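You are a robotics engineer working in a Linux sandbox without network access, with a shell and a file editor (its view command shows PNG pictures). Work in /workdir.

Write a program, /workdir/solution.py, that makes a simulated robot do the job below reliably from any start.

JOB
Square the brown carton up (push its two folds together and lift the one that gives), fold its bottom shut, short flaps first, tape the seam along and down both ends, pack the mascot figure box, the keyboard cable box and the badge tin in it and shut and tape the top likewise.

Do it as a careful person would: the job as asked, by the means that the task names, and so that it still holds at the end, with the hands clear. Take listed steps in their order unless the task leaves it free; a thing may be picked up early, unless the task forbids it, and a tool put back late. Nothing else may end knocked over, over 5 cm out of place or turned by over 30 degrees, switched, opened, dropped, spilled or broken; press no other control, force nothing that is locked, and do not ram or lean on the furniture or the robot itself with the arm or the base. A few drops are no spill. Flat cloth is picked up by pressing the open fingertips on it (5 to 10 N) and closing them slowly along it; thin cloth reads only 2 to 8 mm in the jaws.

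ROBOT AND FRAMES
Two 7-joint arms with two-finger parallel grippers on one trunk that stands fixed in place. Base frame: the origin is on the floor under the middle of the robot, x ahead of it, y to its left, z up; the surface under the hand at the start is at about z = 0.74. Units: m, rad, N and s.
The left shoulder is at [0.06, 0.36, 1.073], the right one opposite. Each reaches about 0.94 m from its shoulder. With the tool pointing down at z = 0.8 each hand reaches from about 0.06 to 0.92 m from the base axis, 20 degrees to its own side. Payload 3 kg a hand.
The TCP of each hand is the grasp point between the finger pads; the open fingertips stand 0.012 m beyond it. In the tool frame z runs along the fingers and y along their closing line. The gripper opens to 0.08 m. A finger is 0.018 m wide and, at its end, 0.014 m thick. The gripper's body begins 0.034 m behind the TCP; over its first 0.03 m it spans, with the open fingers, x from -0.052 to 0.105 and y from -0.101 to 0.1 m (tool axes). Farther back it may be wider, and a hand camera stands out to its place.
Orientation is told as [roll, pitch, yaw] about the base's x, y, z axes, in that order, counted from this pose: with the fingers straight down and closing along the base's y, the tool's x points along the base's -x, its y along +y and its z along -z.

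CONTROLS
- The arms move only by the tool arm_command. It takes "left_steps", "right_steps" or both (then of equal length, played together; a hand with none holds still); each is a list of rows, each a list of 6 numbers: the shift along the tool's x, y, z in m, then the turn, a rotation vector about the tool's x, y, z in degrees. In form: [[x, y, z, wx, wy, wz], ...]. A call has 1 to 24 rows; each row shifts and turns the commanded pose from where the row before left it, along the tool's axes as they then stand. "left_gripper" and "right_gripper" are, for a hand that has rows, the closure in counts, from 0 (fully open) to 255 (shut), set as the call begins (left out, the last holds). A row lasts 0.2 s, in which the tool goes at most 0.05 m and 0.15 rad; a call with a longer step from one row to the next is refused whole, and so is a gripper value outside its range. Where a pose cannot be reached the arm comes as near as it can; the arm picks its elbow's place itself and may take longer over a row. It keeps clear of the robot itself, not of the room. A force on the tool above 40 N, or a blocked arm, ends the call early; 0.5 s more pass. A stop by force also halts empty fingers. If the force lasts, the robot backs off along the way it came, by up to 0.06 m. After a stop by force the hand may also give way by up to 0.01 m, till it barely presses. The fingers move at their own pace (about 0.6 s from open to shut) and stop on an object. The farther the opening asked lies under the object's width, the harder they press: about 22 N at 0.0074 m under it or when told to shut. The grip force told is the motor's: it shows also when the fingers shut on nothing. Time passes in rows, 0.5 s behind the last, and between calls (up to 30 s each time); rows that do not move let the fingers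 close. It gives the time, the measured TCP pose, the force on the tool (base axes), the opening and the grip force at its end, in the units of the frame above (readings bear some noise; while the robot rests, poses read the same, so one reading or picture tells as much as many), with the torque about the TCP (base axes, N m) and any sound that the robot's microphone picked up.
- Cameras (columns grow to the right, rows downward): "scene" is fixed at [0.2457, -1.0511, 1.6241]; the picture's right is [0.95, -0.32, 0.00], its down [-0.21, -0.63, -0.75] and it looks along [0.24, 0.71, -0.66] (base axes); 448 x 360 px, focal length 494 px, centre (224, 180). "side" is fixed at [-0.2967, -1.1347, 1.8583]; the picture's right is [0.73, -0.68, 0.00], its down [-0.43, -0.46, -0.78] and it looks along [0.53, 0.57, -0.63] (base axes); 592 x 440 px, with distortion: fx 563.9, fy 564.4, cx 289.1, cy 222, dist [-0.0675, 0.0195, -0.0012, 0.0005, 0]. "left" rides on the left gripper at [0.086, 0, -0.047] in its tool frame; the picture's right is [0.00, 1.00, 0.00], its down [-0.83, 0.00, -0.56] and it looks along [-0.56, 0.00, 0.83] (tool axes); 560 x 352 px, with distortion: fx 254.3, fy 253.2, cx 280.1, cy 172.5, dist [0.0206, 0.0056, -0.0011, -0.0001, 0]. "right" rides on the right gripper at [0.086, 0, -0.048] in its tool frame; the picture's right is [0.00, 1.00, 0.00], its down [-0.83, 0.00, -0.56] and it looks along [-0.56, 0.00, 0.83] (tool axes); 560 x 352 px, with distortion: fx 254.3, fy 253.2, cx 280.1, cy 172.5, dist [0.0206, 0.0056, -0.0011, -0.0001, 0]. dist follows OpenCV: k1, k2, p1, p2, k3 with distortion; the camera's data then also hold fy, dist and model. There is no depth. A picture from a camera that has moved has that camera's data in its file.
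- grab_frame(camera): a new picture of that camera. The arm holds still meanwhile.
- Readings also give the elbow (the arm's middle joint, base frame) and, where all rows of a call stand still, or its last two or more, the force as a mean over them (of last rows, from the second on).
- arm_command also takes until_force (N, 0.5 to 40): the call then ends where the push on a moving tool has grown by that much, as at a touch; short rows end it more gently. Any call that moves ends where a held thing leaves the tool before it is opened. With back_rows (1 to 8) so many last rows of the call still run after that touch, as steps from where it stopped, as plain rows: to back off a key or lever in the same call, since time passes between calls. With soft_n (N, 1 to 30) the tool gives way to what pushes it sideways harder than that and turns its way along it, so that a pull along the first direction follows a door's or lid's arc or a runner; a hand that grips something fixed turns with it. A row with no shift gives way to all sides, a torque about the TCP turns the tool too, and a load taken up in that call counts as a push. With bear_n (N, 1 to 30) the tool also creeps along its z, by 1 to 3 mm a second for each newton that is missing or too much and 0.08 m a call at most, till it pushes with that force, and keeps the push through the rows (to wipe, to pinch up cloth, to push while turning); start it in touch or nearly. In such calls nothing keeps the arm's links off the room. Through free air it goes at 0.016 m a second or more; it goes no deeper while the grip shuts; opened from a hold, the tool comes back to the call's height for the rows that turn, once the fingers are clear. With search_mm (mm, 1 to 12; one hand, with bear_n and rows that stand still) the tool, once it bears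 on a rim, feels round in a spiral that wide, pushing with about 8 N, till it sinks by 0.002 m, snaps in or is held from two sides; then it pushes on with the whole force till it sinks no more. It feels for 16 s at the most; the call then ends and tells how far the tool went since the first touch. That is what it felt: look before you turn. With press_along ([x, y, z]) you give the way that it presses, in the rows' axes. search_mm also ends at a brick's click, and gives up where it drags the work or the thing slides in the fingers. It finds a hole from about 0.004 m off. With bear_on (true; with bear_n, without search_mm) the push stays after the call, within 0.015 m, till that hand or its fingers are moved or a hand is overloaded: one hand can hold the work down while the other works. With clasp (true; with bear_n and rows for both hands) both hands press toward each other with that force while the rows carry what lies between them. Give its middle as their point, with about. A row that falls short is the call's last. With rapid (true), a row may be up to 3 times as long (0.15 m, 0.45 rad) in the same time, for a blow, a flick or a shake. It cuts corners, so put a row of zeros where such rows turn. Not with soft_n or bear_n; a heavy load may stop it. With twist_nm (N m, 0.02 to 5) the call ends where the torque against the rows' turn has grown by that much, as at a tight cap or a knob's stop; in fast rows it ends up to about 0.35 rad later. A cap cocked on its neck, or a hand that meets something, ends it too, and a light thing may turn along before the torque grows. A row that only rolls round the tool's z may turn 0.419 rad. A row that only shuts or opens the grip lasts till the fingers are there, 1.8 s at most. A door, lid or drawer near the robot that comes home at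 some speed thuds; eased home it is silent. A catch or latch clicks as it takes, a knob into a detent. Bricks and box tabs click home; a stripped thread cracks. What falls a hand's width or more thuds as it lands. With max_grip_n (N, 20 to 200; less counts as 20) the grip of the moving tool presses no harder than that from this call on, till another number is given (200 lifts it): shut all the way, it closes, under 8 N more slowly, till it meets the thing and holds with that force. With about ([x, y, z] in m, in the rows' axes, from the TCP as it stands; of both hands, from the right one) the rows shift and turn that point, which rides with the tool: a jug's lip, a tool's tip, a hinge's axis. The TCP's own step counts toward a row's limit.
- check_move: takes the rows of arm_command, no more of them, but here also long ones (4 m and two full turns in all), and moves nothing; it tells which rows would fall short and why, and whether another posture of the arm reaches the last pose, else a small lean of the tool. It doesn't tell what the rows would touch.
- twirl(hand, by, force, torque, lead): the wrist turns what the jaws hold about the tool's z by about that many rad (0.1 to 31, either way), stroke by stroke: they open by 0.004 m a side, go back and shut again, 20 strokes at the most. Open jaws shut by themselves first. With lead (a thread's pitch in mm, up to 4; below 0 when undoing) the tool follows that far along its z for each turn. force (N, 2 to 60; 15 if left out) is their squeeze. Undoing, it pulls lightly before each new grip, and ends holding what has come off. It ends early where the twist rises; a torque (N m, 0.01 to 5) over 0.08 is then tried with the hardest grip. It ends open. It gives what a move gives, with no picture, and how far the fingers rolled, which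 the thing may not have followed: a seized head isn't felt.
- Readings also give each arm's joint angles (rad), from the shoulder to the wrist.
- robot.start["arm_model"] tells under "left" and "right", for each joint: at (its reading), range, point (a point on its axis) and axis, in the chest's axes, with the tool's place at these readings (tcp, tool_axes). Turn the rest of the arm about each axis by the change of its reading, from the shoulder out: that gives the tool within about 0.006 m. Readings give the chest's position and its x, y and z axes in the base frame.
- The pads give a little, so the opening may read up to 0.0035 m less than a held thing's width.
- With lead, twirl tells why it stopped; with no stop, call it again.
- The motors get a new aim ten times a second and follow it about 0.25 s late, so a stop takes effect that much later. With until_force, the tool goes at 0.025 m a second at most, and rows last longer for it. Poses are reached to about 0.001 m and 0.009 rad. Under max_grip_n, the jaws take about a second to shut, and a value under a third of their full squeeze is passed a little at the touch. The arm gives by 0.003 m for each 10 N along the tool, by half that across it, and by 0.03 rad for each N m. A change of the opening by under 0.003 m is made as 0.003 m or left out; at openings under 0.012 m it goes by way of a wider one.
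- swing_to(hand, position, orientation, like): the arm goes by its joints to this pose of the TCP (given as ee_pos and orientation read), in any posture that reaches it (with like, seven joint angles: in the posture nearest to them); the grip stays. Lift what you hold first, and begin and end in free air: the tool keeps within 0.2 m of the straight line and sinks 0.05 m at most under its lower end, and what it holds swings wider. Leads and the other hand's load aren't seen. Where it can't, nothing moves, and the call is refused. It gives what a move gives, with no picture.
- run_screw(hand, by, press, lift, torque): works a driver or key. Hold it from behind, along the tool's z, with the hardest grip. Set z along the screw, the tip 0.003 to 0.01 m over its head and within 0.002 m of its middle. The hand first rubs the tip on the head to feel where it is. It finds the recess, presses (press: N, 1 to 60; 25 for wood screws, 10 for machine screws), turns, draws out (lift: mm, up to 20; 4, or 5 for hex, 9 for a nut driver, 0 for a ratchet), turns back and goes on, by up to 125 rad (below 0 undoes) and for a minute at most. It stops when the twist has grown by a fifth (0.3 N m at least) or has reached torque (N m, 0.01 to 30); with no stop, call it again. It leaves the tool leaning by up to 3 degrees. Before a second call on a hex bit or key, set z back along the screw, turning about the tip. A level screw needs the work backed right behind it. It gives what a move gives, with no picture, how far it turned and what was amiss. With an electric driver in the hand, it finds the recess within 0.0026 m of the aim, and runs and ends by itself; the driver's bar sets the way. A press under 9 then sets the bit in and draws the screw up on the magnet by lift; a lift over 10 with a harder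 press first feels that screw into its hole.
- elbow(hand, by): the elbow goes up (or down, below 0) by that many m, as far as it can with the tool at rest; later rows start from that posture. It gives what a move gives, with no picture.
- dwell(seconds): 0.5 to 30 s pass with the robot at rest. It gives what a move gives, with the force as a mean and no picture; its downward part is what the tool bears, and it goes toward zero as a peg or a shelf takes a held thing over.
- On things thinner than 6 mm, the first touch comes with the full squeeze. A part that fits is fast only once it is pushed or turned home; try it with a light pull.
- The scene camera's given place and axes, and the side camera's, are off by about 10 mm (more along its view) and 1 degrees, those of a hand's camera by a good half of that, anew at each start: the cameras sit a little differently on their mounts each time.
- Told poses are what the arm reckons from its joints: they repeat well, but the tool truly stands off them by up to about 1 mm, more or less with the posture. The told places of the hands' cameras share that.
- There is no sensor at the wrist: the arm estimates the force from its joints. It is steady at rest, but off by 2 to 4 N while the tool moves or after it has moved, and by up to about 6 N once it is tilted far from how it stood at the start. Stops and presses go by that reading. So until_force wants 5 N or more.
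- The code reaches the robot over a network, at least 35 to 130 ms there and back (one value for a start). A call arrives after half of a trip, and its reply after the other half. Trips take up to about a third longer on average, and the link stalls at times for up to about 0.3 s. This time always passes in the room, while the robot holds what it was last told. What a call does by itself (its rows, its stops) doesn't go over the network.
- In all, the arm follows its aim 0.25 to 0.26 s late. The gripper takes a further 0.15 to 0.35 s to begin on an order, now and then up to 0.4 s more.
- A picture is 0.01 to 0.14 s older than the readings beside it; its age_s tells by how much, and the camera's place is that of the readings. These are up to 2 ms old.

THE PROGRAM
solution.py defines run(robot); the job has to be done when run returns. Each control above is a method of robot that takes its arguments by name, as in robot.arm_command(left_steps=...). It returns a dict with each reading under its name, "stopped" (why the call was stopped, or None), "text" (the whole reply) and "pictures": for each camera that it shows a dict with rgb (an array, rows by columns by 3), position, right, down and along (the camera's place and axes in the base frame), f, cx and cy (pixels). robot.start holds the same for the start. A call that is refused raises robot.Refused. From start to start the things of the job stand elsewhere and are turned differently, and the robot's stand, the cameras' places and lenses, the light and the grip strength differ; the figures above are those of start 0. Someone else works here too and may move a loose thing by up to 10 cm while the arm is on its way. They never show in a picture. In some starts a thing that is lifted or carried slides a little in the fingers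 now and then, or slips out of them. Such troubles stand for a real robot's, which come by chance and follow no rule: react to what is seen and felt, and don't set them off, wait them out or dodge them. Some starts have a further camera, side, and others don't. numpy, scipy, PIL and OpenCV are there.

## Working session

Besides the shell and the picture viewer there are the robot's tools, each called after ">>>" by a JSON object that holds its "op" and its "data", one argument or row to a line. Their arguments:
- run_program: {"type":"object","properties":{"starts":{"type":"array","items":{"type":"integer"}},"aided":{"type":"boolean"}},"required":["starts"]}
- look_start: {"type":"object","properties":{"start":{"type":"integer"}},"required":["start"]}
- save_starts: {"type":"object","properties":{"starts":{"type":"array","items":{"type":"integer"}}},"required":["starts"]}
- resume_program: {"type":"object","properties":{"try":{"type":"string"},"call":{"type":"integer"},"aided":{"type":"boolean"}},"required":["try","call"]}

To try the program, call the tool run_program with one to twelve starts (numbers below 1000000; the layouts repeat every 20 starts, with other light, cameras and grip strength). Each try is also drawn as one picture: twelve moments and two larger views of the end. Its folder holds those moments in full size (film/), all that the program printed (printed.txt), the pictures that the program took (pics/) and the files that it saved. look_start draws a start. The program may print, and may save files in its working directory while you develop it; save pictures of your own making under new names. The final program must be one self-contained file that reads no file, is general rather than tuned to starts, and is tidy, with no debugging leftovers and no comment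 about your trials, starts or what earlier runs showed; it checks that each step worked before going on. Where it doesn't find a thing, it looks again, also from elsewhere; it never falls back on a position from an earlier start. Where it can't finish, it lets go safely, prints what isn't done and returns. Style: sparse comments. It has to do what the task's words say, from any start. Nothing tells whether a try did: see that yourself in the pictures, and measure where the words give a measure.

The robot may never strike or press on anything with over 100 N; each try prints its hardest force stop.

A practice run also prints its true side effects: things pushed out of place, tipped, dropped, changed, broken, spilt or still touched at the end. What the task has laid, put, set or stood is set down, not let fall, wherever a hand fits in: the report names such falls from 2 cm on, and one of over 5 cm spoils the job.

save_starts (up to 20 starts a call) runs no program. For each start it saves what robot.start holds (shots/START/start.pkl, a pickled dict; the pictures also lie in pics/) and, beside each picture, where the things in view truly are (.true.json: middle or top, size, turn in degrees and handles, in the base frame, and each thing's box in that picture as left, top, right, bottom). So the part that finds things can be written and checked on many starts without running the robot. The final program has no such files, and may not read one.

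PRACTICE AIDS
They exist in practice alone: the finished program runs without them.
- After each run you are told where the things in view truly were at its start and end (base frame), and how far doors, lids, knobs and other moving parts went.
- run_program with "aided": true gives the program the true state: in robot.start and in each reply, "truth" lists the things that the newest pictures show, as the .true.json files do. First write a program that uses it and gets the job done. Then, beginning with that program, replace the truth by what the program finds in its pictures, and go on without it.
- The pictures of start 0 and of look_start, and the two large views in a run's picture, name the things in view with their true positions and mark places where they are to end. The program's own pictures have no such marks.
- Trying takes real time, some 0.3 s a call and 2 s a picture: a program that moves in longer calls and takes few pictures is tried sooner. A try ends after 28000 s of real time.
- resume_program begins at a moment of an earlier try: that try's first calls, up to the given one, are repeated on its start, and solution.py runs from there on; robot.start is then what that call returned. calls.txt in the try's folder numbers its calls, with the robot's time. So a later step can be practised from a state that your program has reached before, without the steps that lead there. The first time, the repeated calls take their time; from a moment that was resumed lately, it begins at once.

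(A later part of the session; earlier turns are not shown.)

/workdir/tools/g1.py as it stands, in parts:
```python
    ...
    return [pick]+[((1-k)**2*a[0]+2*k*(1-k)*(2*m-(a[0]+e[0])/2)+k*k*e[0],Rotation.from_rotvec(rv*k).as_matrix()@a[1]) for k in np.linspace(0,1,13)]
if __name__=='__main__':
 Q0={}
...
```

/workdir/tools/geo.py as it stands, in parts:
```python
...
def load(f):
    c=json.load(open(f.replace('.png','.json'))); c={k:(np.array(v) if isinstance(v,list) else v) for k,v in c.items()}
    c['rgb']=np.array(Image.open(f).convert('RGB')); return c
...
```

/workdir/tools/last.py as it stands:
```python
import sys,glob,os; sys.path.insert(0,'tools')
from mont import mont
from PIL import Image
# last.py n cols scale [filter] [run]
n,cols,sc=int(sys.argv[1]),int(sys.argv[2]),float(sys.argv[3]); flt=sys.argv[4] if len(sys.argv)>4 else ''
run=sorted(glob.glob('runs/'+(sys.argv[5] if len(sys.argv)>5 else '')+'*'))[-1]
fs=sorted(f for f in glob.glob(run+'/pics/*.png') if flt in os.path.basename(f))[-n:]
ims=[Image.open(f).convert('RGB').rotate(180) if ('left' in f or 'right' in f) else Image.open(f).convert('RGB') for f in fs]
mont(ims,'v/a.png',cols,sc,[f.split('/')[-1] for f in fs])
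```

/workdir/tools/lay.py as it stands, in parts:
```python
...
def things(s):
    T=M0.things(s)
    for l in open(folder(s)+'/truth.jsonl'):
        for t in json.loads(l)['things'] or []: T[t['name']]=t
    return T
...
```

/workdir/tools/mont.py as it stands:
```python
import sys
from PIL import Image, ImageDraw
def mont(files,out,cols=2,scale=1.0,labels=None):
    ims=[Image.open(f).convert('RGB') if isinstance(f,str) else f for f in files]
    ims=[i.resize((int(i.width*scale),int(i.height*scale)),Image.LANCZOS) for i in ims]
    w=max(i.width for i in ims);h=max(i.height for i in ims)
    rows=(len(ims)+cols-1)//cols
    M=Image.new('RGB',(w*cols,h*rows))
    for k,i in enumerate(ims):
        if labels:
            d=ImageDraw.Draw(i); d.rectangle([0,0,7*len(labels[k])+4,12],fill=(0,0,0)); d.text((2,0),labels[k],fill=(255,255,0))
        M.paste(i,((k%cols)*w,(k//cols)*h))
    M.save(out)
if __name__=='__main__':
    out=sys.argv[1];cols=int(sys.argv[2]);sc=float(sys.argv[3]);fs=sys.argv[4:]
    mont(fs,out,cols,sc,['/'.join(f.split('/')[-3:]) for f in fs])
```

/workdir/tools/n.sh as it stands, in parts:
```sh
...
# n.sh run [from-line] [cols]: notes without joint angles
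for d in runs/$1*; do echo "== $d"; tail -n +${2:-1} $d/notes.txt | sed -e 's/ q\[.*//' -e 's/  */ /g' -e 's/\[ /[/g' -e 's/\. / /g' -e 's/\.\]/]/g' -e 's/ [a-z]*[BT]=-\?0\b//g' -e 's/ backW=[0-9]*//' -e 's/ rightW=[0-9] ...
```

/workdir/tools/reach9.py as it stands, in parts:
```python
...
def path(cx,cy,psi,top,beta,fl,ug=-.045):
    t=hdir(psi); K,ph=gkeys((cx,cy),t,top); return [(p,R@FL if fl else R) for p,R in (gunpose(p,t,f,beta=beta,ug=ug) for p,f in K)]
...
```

```bash
cd /workdir; sed -e 's/ C\[.*//' -e 's/  */ /g' -e 's/\[ /[/g' -e 's/\. / /g' -e 's/\.\]/]/g' runs/071_start0/notes.txt | cut -c1-130 | grep -v "^[0-9]* box\|over"
```

```text
16 home (0.462,-0.229,91) 0.012 | t=12 F[-0 -0 -2][-2 -0 1]
19 flat (0.515,-0.250,-90) -0.002 (0.605,-0.235,-105) 0.012 | t=16 F[-0 1 0][-1 -1 0]
19 slide (0.606,-0.264,-105) | t=16 F[-0 1 0][-1 -1 0]
27 flat (0.605,-0.264,-105) -0.009 (0.611,-0.241,-105) 0.012 | t=29 F[-0 0 -1][1 1 0]
27 slide (0.611,-0.241,-105) | t=29 F[-0 0 -1][1 1 0]
35 flat (0.610,-0.241,-105) 0.012 (0.611,-0.241,-105) 0.012 | t=40 F[-1 -1 0][-0 -0 2]
35 stand (0.556,-0.229,-90) 0.029 | t=40 F[-1 -1 0][-0 -0 2]
37 beside [0.7 -0.7 0.1] [-0 -0.7 0.8] | t=45 F[-0 -1 1][1 0 2]
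39 pressed [7 11.7 -0.4] [-3.3 -11.9 0.6] | t=48 F[6 23 3][-8 -23 6]
40 lifted [2.2 1.1 -0.5] [-1 -1.9 0.1] | t=51 F[2 2 0][-2 -4 1]
42 diamond [2.1 1.9 1 ] [-0.5 -2.3 2.7] | t=58 F[4 5 3][-4 -4 6]
43 stood [0.9 1.4 -0.4] [0.1 -2.3 0.7] | t=64 F[1 6 1][0 -4 3]
55 pinch 0.003 | t=84 F[1 0 -0][-2 -0 1]
70 pinch 0.003 | t=104 F[-1 -0 1][-2 -0 1]
86 shorts [-0.1 -1.5 4.8] [0.7 0.5 2.9] | t=125 F[-1 -0 8][-0 -0 10]
100 far pinched 0.003 [-0 0.1 1.5] | t=146 F[4 2 1][-2 1 5]
101 far 36 | t=149 F[2 1 4][-1 1 4]
106 near pinched 0.003 | t=158 F[2 1 4][-1 2 1]
107 both 66 | t=162 F[0 2 3][-0 0 4]
115 creased [-2.2 -0 4.2] [2.1 -0.1 4.1] | t=181 F[-5 3 8][3 1 11]
116 taping (0.510,-0.236,123) 0.034 | t=183 F[1 -2 -0][-0 1 2]
123 turned [-1.1 0.8 -0.1] [0.9 -1.2 0.7] | t=195 F[-1 3 -1][0 -3 2]
140 lifted [-3.8 1.2] [-352.3 14.4 97.7] 21.800 | t=218 F[-1 -0 0][-2 0 -4]
143 hung [-3.4 2.3] [-195.6 9.6 226.5] 21.800 | t=224 F[1 0 0][-2 1 -4]
148 held [0.8 -0.8 7.7] | t=231 F[-1 3 13][-1 1 -4]
150 (-0.137, -0.05, -48) [-3.9 2.6] [-137.8 0.8 127.7] 21.800 | t=233 F[-2 2 13][-4 2 -4]
152 (-0.114, -0.05, -48) [-3.6 4.5] [-123.7 -0.7 121.4] 22.600 rip | t=235 F[-2 2 14][3 -8 -4]
154 (-0.114, -0.006, -48) [-3.5 5.4] [-123.7 -0.2 162.6] 23.000 rip | t=237 F[-2 2 14][1 -4 -5]
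157 (-0.106, 0.009, -22) [-4 1.4] [-103 1.1 190 ] 21.800 | t=244 F[-1 1 13][-2 1 -5]
159 (-0.05, 0.008, -18) [-3.7 2.8] [-50.8 0.9 186.9] 21.800 | t=248 F[-2 1 13][-2 0 -3]
160 hop [0.4 -0 5.2] | t=250 F[-1 3 10][-3 0 -2]
162 (0.035, 0.008, -18) [-3.8 1.3] [38.5 2 190 ] 21.800 snap, riprip | t=252 F[-1 3 10][-1 1 -2]
164 (0.035, 0.008, -30) [-4.8 1.1] [38.5 3.3 191 ] 21.800 | t=254 F[-2 4 11][-2 2 -3]
166 (0.035, 0.008, -36) [-4.3 1.5] [36.3 3.1 189.8] 21.800 | t=255 F[-2 4 11][-2 0 -4]
168 (0.035, 0.008, -42) [-3.8 2.5] [34.5 0.4 193.7] 21.800 | t=256 F[-1 3 10][-3 1 12]
170 (0.033, 0.02, -42) [-4 1.1] [34.8 2.1 203.2] 21.800 | t=258 F[-2 4 10][-3 1 -5]
172 (-0.19, 0.05, -20) [-4.5 1.4] [-186.3 3.1 231.6] 21.800 snap | t=261 F[-1 4 10][-4 1 -4]
177 back [-3.3 0.2] [-360.1 20.9 90.3] 21.800 | t=269 F[-0 2 2][-3 1 -4]
179 laid [-35.7 -21.5 36.9] | t=272 F[0 1 2][-3 0 -2]
189 turned [2.6 2.1 0.8] [-1.4 -1.1 -0.5] | t=295 F[2 4 1][-4 -4 3]
195 turned [2.8 2.8 0.8] [-1.4 -0.8 -0.3] | t=309 F[3 2 0][-6 -3 2]
213 lifted [-3.8 0.2] [-357.9 18.2 97.7] 21.800 | t=332 F[-0 -0 0][-1 -0 -4]
216 hung [-3.6 2.2] [-195.4 10.5 225.5] 21.800 | t=338 F[-1 -1 0][-3 0 -5]
221 held [0.9 -0.6 8 ] | t=345 F[-1 4 14][-1 2 -4]
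223 (-0.137, -0.05, -48) [-4 1.9] [-136.4 1.1 129.7] 21.800 | t=347 F[-3 5 14][-2 2 -4]
225 (-0.114, -0.05, -48) [-3.6 4 ] [-123.4 -0.7 121.8] 22.600 rip | t=349 F[-3 5 14][2 -6 -4]
227 (-0.114, -0.006, -48) [-3.7 5 ] [-123.7 -0.5 162.3] 23.000 rip | t=351 F[-3 5 14][0 -4 -6]
230 (-0.106, 0.009, -22) [-4.4 2.1] [-105.4 1.4 188.4] 21.800 rip | t=358 F[-2 4 14][-0 0 -5]
232 (-0.05, 0.008, -18) [-4.7 1.6] [-47.4 3.6 189.2] 21.800 rip, rip | t=361 F[-3 4 14][-2 -1 1]
233 hop [0.6 -0.4 4.7] | t=364 F[-2 1 10][-1 -1 1]
235 (0.035, 0.008, -18) [-3.5 1.2] [38.4 0.3 189.5] 21.800 rip, rip | t=366 F[-2 1 10][-1 -1 -0]
237 (0.035, 0.008, -30) [-3.7 0.9] [37.4 0.3 189.6] 21.800 | t=368 F[-2 2 11][-2 2 -1]
239 (0.035, 0.008, -36) [-4.3 1.5] [35.9 3.3 187.9] 21.800 | t=369 F[-2 2 11][-2 0 -1]
241 (0.035, 0.008, -42) [-3.8 1.6] [35.4 0.8 195.8] 21.800 | t=370 F[-1 1 10][-2 2 17]
243 (0.033, 0.02, -42) [-4.9 0.9] [33.6 4.2 199.8] 21.800 | t=371 F[-2 1 10][-2 2 -5]
245 (-0.19, 0.05, -20) [-4.5 1.4] [-187 4 230.8] 21.800 snap | t=374 F[-2 2 11][-2 3 -4]
250 back [-3.2 0 ] [-363.7 24 87.1] 21.800 | t=382 F[-0 0 0][0 0 -4]
252 laid [-36.2 -21.1 36.6] | t=386 F[0 1 0][-1 1 -3]
268 turned [0.5 1.4 -0.6] [0.4 -1.3 0.2] | t=409 F[-1 2 2][0 -3 -1]
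270 flip (0.460,-0.229,77) 0.016 | t=411 F[0 0 -1][0 -0 2]
270 flip (0.520,-0.311,87) 0.018 | t=411 F[0 0 -1][0 -0 2]
279 clasp [1.2 4 0.4] [0.8 -4.4 0.8] | t=430 F[3 10 2][-1 -8 1]
280 turned [2.6 3.9 0.3] [0.3 -4.6 0.9] | t=435 F[2 9 1][1 -6 0]
285 clasp [1.8 3 -0.6] [1.7 -5.8 0.4] | t=448 F[1 11 4][-0 -8 1]
286 turned [3.7 3.7 -0.5] [1.1 -4.8 0.8] | t=454 F[4 9 2][-3 -7 1]
299 pinch 0.003 | t=474 F[-1 0 2][-1 0 1]
317 picked mascot figure box 0.051 | t=500 F[-1 1 -3][-1 -0 3]
322 placed mascot figure box [-38.5 -13.2 95.5] | t=513 F[-0 1 -1][1 2 2]
326 lies [-23.3 18.1 27 ] 1.000 6 | t=518 F[-2 -0 -0][0 1 1]
335 picked keyboard cable box 0.049 | t=535 F[-1 -1 -0][-0 2 1]
340 placed keyboard cable box [-37.7 15.9 93.5] | t=549 F[-1 1 3][-2 1 1]
344 lies [33.8 23.1 23 ] 1.000 0 | t=554 F[0 -0 -0][0 1 1]
353 picked badge tin 0.053 | t=567 F[-3 -0 -2][-0 0 2]
357 placed badge tin [-40.1 -4 87.9] | t=580 F[-1 -0 1][0 1 2]
361 lies [3.1 39.6 61 ] -138.000 7 | t=585 F[-1 -1 0][0 -0 2]
373 shorts [0.4 -1.8 5.4] [0.2 0.5 3.1] | t=602 F[-1 -0 10][-1 1 9]
387 far pinched 0.003 [0.6 -0.2 0.9] | t=623 F[2 2 0][-2 2 5]
388 far 36 | t=626 F[2 2 3][-1 2 5]
394 near pinched 0.003 | t=636 F[4 3 4][1 1 2]
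395 both 66 | t=639 F[1 1 4][-0 2 7]
403 creased [-1.5 0.1 4 ] [1.9 -0.1 4 ] | t=660 F[-2 3 8][1 4 10]
404 taping (0.510,-0.236,123) 0.031 | t=662 F[0 1 1][-2 -0 1]
411 turned [0.2 1.3 -0.7] [1.2 -1.7 0.4] | t=674 F[-1 5 -1][2 -3 2]
428 lifted [0.8 -0 ] [-358.1 20 85.5] 21.800 | t=697 F[0 1 -0][-2 -0 -4]
431 hung [-0.1 2.7] [-196.7 -0.8 151 ] 21.800 | t=703 F[-1 0 -0][-2 -2 -4]
436 held [0.4 -0.6 7.5] | t=711 F[-5 4 15][-1 0 -5]
438 (-0.137, -0.05, -48) [-0.1 2.3] [-135.9 0.8 56.2] 21.800 | t=713 F[-5 4 15][-1 1 -4]
440 (-0.114, -0.05, -48) [0.6 4.6] [-124.2 -1.4 47.3] 22.600 rip, snap, rip | t=715 F[-4 4 15][3 -6 -3]
442 (-0.114, -0.006, -48) [0.5 5.9] [-124 -0.8 87.7] 23.400 snap, rip | t=717 F[-5 4 15][-0 -4 -6]
445 (-0.106, 0.009, -22) [-1 2.3] [-103.6 3.9 115.2] 21.800 rip | t=724 F[-4 3 14][-2 -0 -4]
447 (-0.05, 0.008, -18) [0 2.1] [-47 0.3 114.4] 21.800 | t=727 F[-4 3 14][-2 1 -4]
448 hop [0.5 -0.8 5 ] | t=730 F[-0 2 8][-1 1 -4]
450 (0.035, 0.008, -18) [-0.3 2.4] [36.5 1 113.8] 21.800 snap, rip | t=732 F[-1 2 8][-2 1 -2]
452 (0.035, 0.008, -30) [-0 1.9] [36.6 -0.9 113.9] 21.800 | t=734 F[-1 2 9][-2 2 -2]
454 (0.035, 0.008, -36) [-0.1 1.7] [37.1 1.4 113.8] 21.800 | t=735 F[-1 3 9][-0 2 -4]
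456 (0.035, 0.008, -42) [-0.6 0.8] [38.5 2.1 125.9] 21.800 | t=736 F[0 2 8][-2 1 16]
458 (0.033, 0.02, -42) [-0.1 2.8] [33.7 0.4 123.6] 21.800 | t=738 F[-1 2 8][-1 1 -6]
460 (-0.19, 0.05, -20) [-0.7 2.4] [-188.2 1.3 155.3] 21.800 snap | t=741 F[-1 2 9][-1 1 -4]
465 back [0.1 -0.5] [-365.9 25.6 87.7] 21.800 | t=749 F[0 -0 0][-0 0 -4]
467 laid [-35.4 -21 36.1] | t=752 F[0 -1 1][-3 1 -0]
477 turned [2.6 2.6 0.6] [-2 0.3 -0.2] | t=774 F[2 3 -0][-4 -3 3]
483 turned [3.2 2.1 0.8] [-1.6 -0.8 0.1] | t=788 F[4 4 1][-4 -3 1]
501 lifted [-1.3 1 ] [-366.8 16.6 91.9] 21.800 | t=812 F[-1 0 2][-2 -0 -5]
504 hung [-2.2 1.8] [-194.9 6.4 151.8] 21.800 | t=818 F[1 -1 0][-2 0 -3]
509 held [0.2 -0.9 7.9] | t=826 F[-4 4 17][-3 1 -5]
511 (-0.137, -0.05, -48) [-2.4 2.1] [-136.8 1.4 54.4] 21.800 | t=828 F[-4 4 17][-4 0 -2]
513 (-0.114, -0.05, -48) [-2.4 4.5] [-124.9 2.1 45.6] 22.600 rip, snap, rip | t=830 F[-4 3 16][3 -6 -3]
515 (-0.114, -0.006, -48) [-2.6 5.2] [-123.9 1.8 88.2] 23.000 snap, rip | t=832 F[-4 4 16][1 -3 -5]
518 (-0.106, 0.009, -22) [-3.1 2.3] [-106 3.6 114 ] 21.800 rip | t=839 F[-3 3 16][-1 -1 -4]
520 (-0.05, 0.008, -18) [-3.2 1.7] [-47 2.9 114.8] 21.800 rip, rip | t=842 F[-3 3 16][-1 0 2]
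521 hop [-0 -0.1 4.7] | t=844 F[-2 3 12][-1 1 2]
523 (0.035, 0.008, -18) [-2.9 1.9] [37 2.5 114.4] 21.800 rip, rip | t=846 F[-3 4 12][-1 0 0]
525 (0.035, 0.008, -30) [-1.8 1.4] [37.3 -1.3 114.5] 21.800 | t=848 F[-2 3 11][-2 2 -0]
527 (0.035, 0.008, -36) [-1.7 1.4] [36.1 -0.5 114.4] 21.800 | t=850 F[-3 4 12][-2 2 1]
529 (0.035, 0.008, -42) [-2.8 1.7] [35.7 1.3 120.6] 21.800 | t=851 F[-2 3 12][-1 3 20]
531 (0.033, 0.02, -42) [-2.9 1.8] [33 2.9 122.6] 21.800 | t=852 F[-2 3 12][-2 1 -4]
533 (-0.19, 0.05, -20) [-2.7 1.3] [-186.7 2.5 156.7] 21.800 snap | t=855 F[-2 3 12][-1 2 -4]
538 back [-2.5 -0.3] [-373.6 23.6 90.2] 21.800 | t=863 F[-0 0 0][-2 -0 -3]
540 laid [-35.8 -21 36.8] | t=866 F[0 0 0][-1 -0 -1]
```

View /workdir/runs/071_start0/film.png

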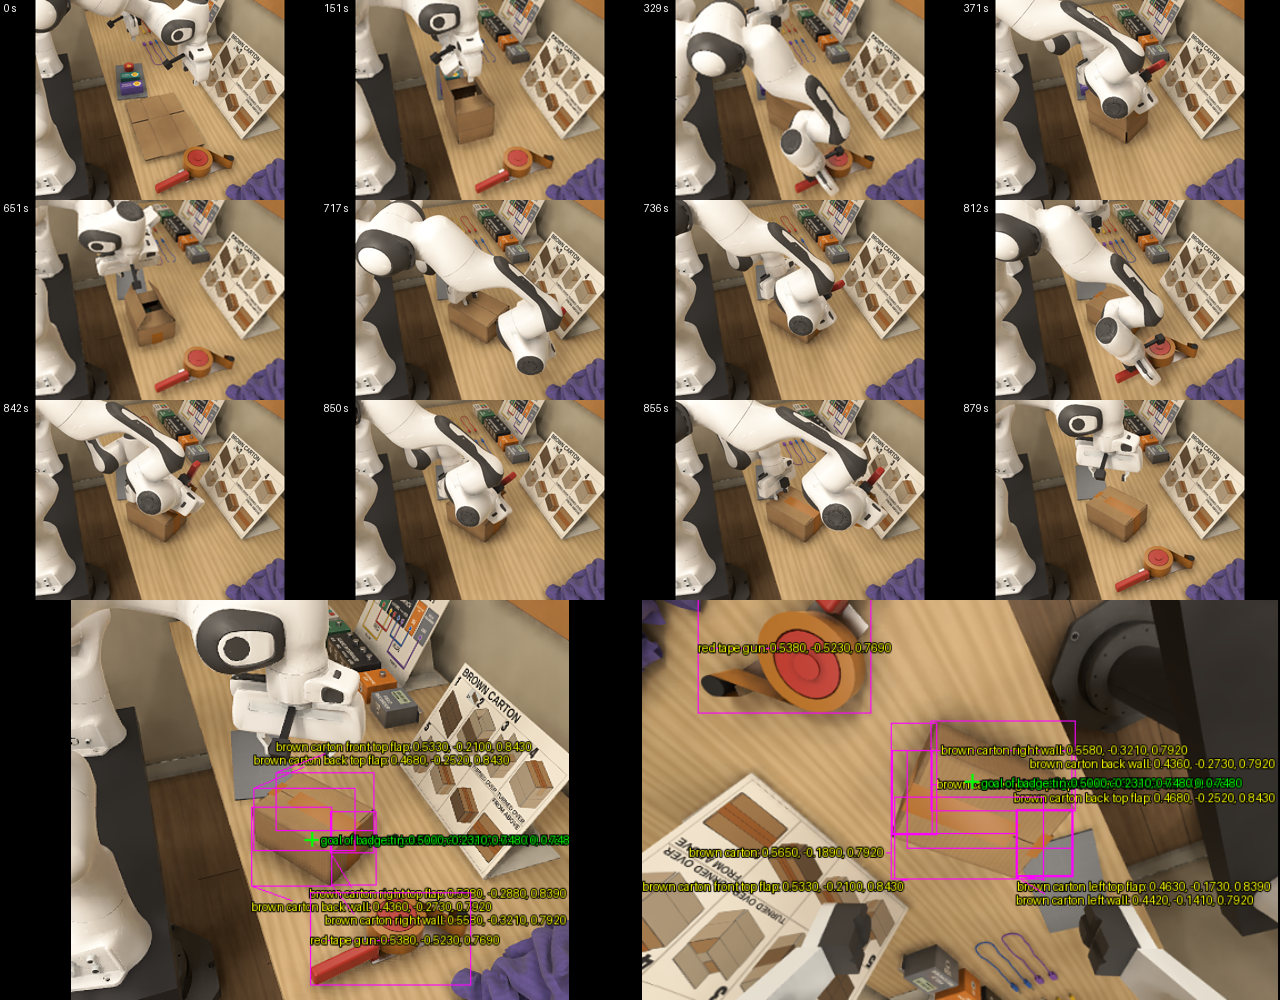

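```bash
cd /workdir && ls runs/071_start0/pics/*left.png | sed 's/.*\///' | tr '\n' ' '; python3 - <<'E'
import cv2,glob,numpy as np,json
def cropat(f,P,w=130,h=100,sc=2.4):
    c=json.load(open(f[:-4]+'.json')); d=np.array(P)-c['position']; z=d@c['along']; u=int(c['cx']+c['f']*(d@c['right'])/z); v=int(c['cy']+c['f']*(d@c['down'])/z)
    im=cv2.copyMakeBorder(cv2.imread(f),200,200,200,200,0); return cv2.resize(im[v+200-h//1+20:v+200+h-20,u+200-w+20:u+200+w-20],None,fx=1.8,fy=1.8,interpolation=cv2.INTER_CUBIC)
fs=sorted(glob.glob('runs/071_start0/pics/*left.png')+glob.glob('runs/071_start0/pics/*right.png'))
def near(n,h): return min((f for f in fs if h in f),key=lambda f:abs(int(f.split('/')[-1][:3])-n))
L=[(174,'left',.9),(262,'left',.9),(263,'right',.9),(462,'left',.83),(549,'left',.83),(549,'right',.83)]
im=[cropat(near(n,h),(.505,-.233,z)) for n,h,z in L]; cv2.imwrite('v/a.png',np.vstack([np.hstack(im[:3]),np.hstack(im[3:])]))
E
```

```text
000_left.png 003_left.png 007_left.png 010_left.png 013_left.png 017_left.png 021_left.png 031_left.png 041_left.png 061_left.png 080_left.png 098_left.png 115_left.png 159_left.png 204_left.png 235_left.png 280_left.png 293_left.png 328_left.png 344_left.png 349_left.png 363_left.png 369_left.png 383_left.png 388_left.png 401_left.png 406_left.png 420_left.png 460_left.png 505_left.png 535_left.png 579_left.png 592_left.png Traceback (most recent call last):
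  File "<stdin>", line 8, in <module>
  File "<stdin>", line 4, in cropat
cv2.error: OpenCV(4.12.0) /io/opencv/modules/imgproc/src/resize.cpp:4208: error: (-215:Assertion failed) !ssize.empty() in function 'resize'
```

View /workdir/v/a.png

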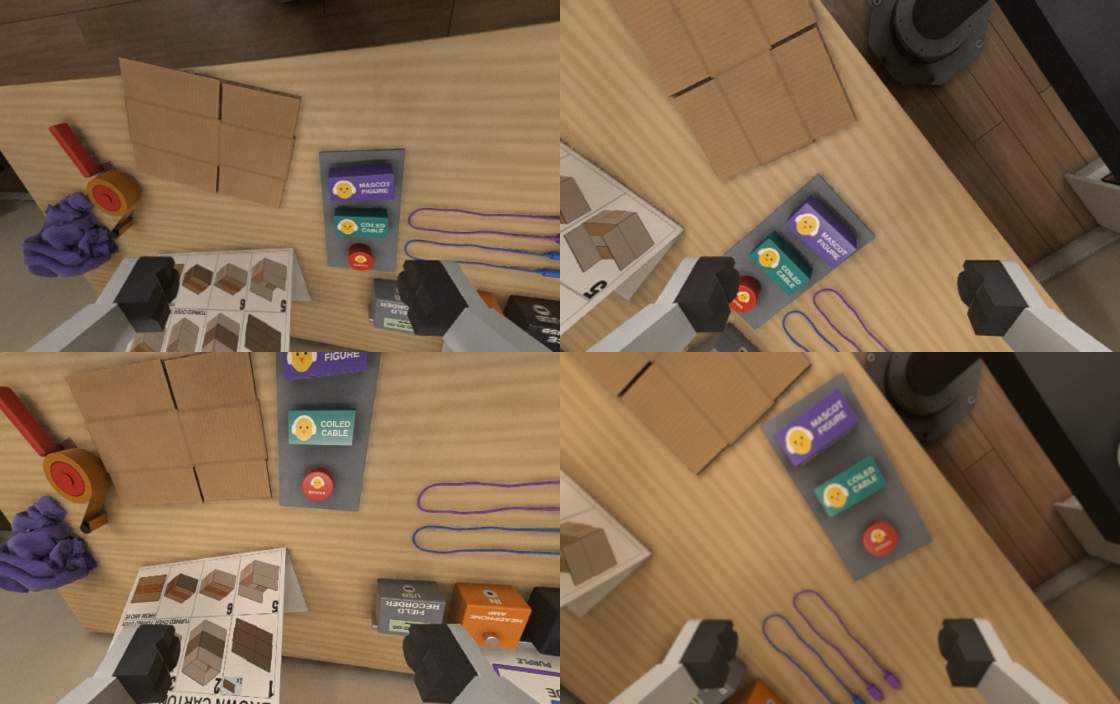

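```bash
cd /workdir && cat > tools/at.py <<'E'
"""at.py RUN cols x,y call:z[:cam] ... : crops round a point from the pictures nearest to those calls -> v/a.png"""
import cv2,glob,numpy as np,json,sys,os
def pictures(run):
    d=glob.glob('runs/'+run+'*')[0]; fs=[f for f in sorted(glob.glob(d+'/pics/*.png'))]
    ks=[json.loads(l)['k']-1 for l in open(d+'/truth.jsonl')]; return dict(zip(ks,fs[len(fs)-len(ks):]))
def cropat(f,P,r=.19,size=380):
    c=json.load(open(f[:-4]+'.json')); d=np.array(P)-c['position']; z=d@c['along']; u=c['cx']+c['f']*(d@c['right'])/z; v=c['cy']+c['f']*(d@c['down'])/z
    k=size/2/(r*c['f']/z); s=-1 if 'left' in f or 'right' in f else 1
    return cv2.warpAffine(cv2.imread(f),np.array([[s*k,0,size/2-s*k*u],[0,s*k,size*.4-s*k*v]]),(size,int(size*.8)),flags=cv2.INTER_CUBIC)
if __name__=='__main__':
    if os.path.exists('v/a.png'): os.remove('v/a.png')
    cols=int(sys.argv[2]); im=[]
    for a in sys.argv[4:]:
        a=a.split(':'); P=pictures(a[3] if len(a)>3 else sys.argv[1]); k=min((k for k in P if (a[2] if len(a)>2 else 'left') in P[k]),key=lambda k:abs(k-int(a[0])))
        xy=(a[4] if len(a)>4 else sys.argv[3]).split(',')
        i=cropat(P[k],[*map(float,xy),float(a[1])],float(os.environ.get('R',.17))); cv2.putText(i,f'{k} {P[k][-9:-4]}',(4,14),0,.5,(255,255,255)); im.append(i)
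    im+=[im[0]*0]*(-len(im)%cols); cv2.imwrite('v/a.png',np.vstack([np.hstack(im[i:i+cols]) for i in range(0,len(im),cols)]))
E
python3 tools/at.py 071_start0 3 .505,-.233 203:.88:left 262:.88:left 263:.88:right 490:.82:left 549:.82:left 549:.82:right
```

```text
(no output)
```

View /workdir/v/a.png

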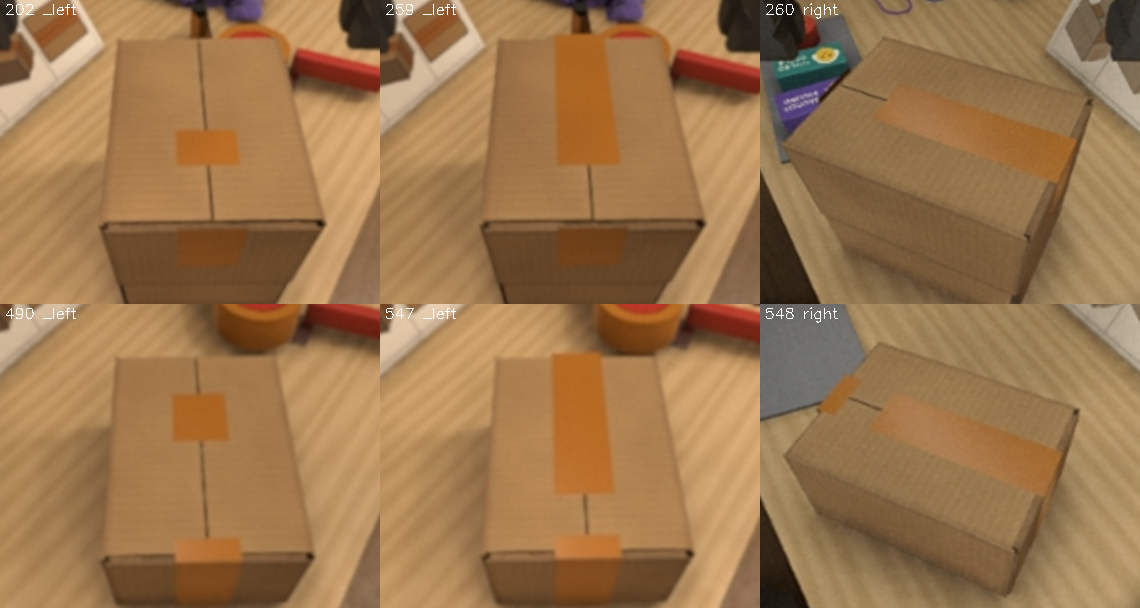

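```bash
cd /workdir && for s in 1 2 7 15; do echo == $s; grep -E "lies|placed|REFUSED|TROUBLE" runs/071_start$s/notes.txt | sed -e 's/ |.*//' | cut -c1-110| tr '\n' ';'; echo; tail -n 5 runs/071_start$s/notes.txt | head -4 | sed -e 's/ q\[.*//' -e 's/  */ /g' -e 's/\[ /[/g' -e 's/\. / /g' -e 's/ [a-z]*[BW]=-\?[0-9]*//g' | cut -c1-200; done; tail -5 runs/071_start1/calls.txt | cut -c1-200;  python3 tools/last.py 1 1 1.5 scene 071_start1/../071_start2
```

```text
== 1
290 placed mascot figure box [-38.  -13.3  95.2];294 lies [-24.2  16.1  27. ] -179.000 7;307 placed keyboard cable box [-37.4  16.   93.4];311 lies [30.9 21.1 23. ] -179.000 0;324 placed badge tin [-38.8  -3.9  88.2];328 lies [ 3.2 39.6 60. ] -99.000 7;448 TROUBLE stopped in row 5 (left hand): the force on the tool passed its limit at 63 N (the readings are fro;
427 (-0.19, 0.05, -20) [-1 1.7] [-191.6 -1.4 153.8] 21.800 snap | t=687 F[-3 4 13.][-2 1 -6.] C[0.487, -0.124, 0.792] 123.0 90 backT=90 frontT=90 leftT=90 rightT=90
432 back [-2.1 1.2] [-412.1 12.1 90.5] 22.100 | t=695 F[-0 1 2.][0 -1 -7.] C[0.487, -0.124, 0.792] 123.0 90 backT=90 frontT=90 leftT=90 rightT=90
434 laid [-35.5 -21.5 36.8] | t=698 F[1 0 2.][-1 0 -4.] C[0.487, -0.124, 0.792] 123.0 90 backT=90 frontT=90 leftT=90 rightT=90
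444 turned [2.3 1.9 0 ] [-2.1 -0.8 0.3] | t=720 F[3 4 2.][-4 -4 -1.] C[0.487, 0.014, 0.792] 34.0 90 backT=90 frontT=90 leftT=90 rightT=90
== 2
298 placed mascot figure box [-38.2 -14.2  94.7];302 lies [-23.2  17.1  27. ] -179.000 6;315 placed keyboard cable box [-38.1  16.4  93.6];319 lies [31.  26.1 23. ] -177.000 0;332 placed badge tin [-39.4  -5.7  88. ];336 lies [-2.  40.7 61. ] 136.000 6;456 TROUBLE stopped in row 5 (left hand): the force on the tool passed its limit at 43 N (the readings are fro;
435 (-0.19, 0.05, -20) [-3.6 1.8] [-189.5 -0.6 155.6] 22.000 snap | t=688 F[-3 1 11.][-1 1 -5.] C[0.406, -0.157, 0.792] 123.0 90 backT=90 frontT=90 leftT=90 rightT=90
440 back [-3.4 1.1] [-330.5 69.4 87 ] 22.000 | t=696 F[-1 -2 -1.][1 -1 -4.] C[0.406, -0.157, 0.792] 123.0 90 backT=90 frontT=90 leftT=90 rightT=90
442 laid [-33.1 -27 37.5] | t=700 F[-1 -2 -1.][0 1 -2.] C[0.406, -0.157, 0.792] 123.0 90 backT=90 frontT=90 leftT=90 rightT=90
452 turned [2.2 1.7 0.9] [-1.9 -0.6 -0.3] | t=721 F[2 1 -1.][-3 -3 -0.] C[0.415, -0.029, 0.792] 33.0 90 backT=90 frontT=90 leftT=90 rightT=90
== 7
313 placed mascot figure box [-38.  -13.   94.8];317 lies [-25.2  17.1  28. ] 1.000 7;330 placed keyboard cable box [-37.7  15.7  94.6];334 lies [30.9 21.1 23. ] 1.000 0;358 placed badge tin [-39.9  -3.6  89.3];362 lies [13.2 40.5 59. ] -50.000 11;497 TROUBLE stopped in row 5 (left hand): the force on the tool passed its limit at 51 N (the readings are fro;
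476 (-0.19, 0.05, -20) [-1 1.5] [-189.2 4 155.9] 22.000 snap | t=750 F[-3 1 12.][-3 -0 -6.] C[0.437, -0.271, 0.792] 123.0 90 backT=90 frontT=90 leftT=90 rightT=90
481 back [1.8 0.9] [-376.2 26.9 87.2] 22.000 | t=759 F[-0 -1 1.][0 -3 -6.] C[0.437, -0.271, 0.792] 123.0 90 backT=90 frontT=90 leftT=90 rightT=90
483 laid [-30.6 -24.3 36.6] | t=762 F[-1 -2 1.][-1 -3 -5.] C[0.437, -0.271, 0.792] 123.0 90 backT=90 frontT=90 leftT=90 rightT=90
493 turned [2.4 1.3 0.6] [-1.5 -0.7 0.2] | t=784 F[4 1 1.][-2 -2 -2.] C[0.439, -0.134, 0.792] 35.0 90 backT=90 frontT=90 leftT=90 rightT=90
== 15
331 placed mascot figure box [-38.2 -13.2  95.2];335 lies [-26.3  19.1  57. ] 175.000 38;349 placed keyboard cable box [-36.7  17.2  93.5];353 lies [32.8 22.1 23. ] 179.000 0;366 placed badge tin [-39.8  -3.3  88.2];370 lies [13.7 41.7 59. ] 50.000 12;490 TROUBLE stopped in row 5 (left hand): the force on the tool passed its limit at 45 N (the readings are fro;
469 (-0.19, 0.05, -20) [-1.7 1.9] [-187.6 -0.9 155.8] 22.000 | t=740 F[-1 1 11.][2 2 -7.] C[0.426, -0.218, 0.792] 123.0 90 backT=90 frontT=90 leftT=90 rightT=90
474 back [-3.2 0.8] [-371.4 142.8 90.4] 22.000 | t=748 F[-0 -1 1.][1 3 -4.] C[0.426, -0.218, 0.792] 123.0 90 backT=90 frontT=90 leftT=90 rightT=90
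476 laid [-38.1 -15.9 36.7] | t=752 F[0 -2 2.][1 2 -3.] C[0.426, -0.218, 0.792] 123.0 90 backT=90 frontT=90 leftT=90 rightT=90
486 turned [3.3 2.1 -0.4] [-2 -0.8 -0.5] | t=774 F[6 2 -2.][-4 -1 1.] C[0.428, -0.08, 0.793] 34.0 90 backT=90 frontT=90 leftT=90 rightT=90
446 721.7 s arm_command
447 725.1 s arm_command
448 726.7 s arm_command
449 726.8 s grab_frame
450 726.9 s grab_frame
```

```bash
cd /workdir && rm -f v/a.png; python3 tools/last.py 3 2 1 right 069
```

```text
(no output)
```

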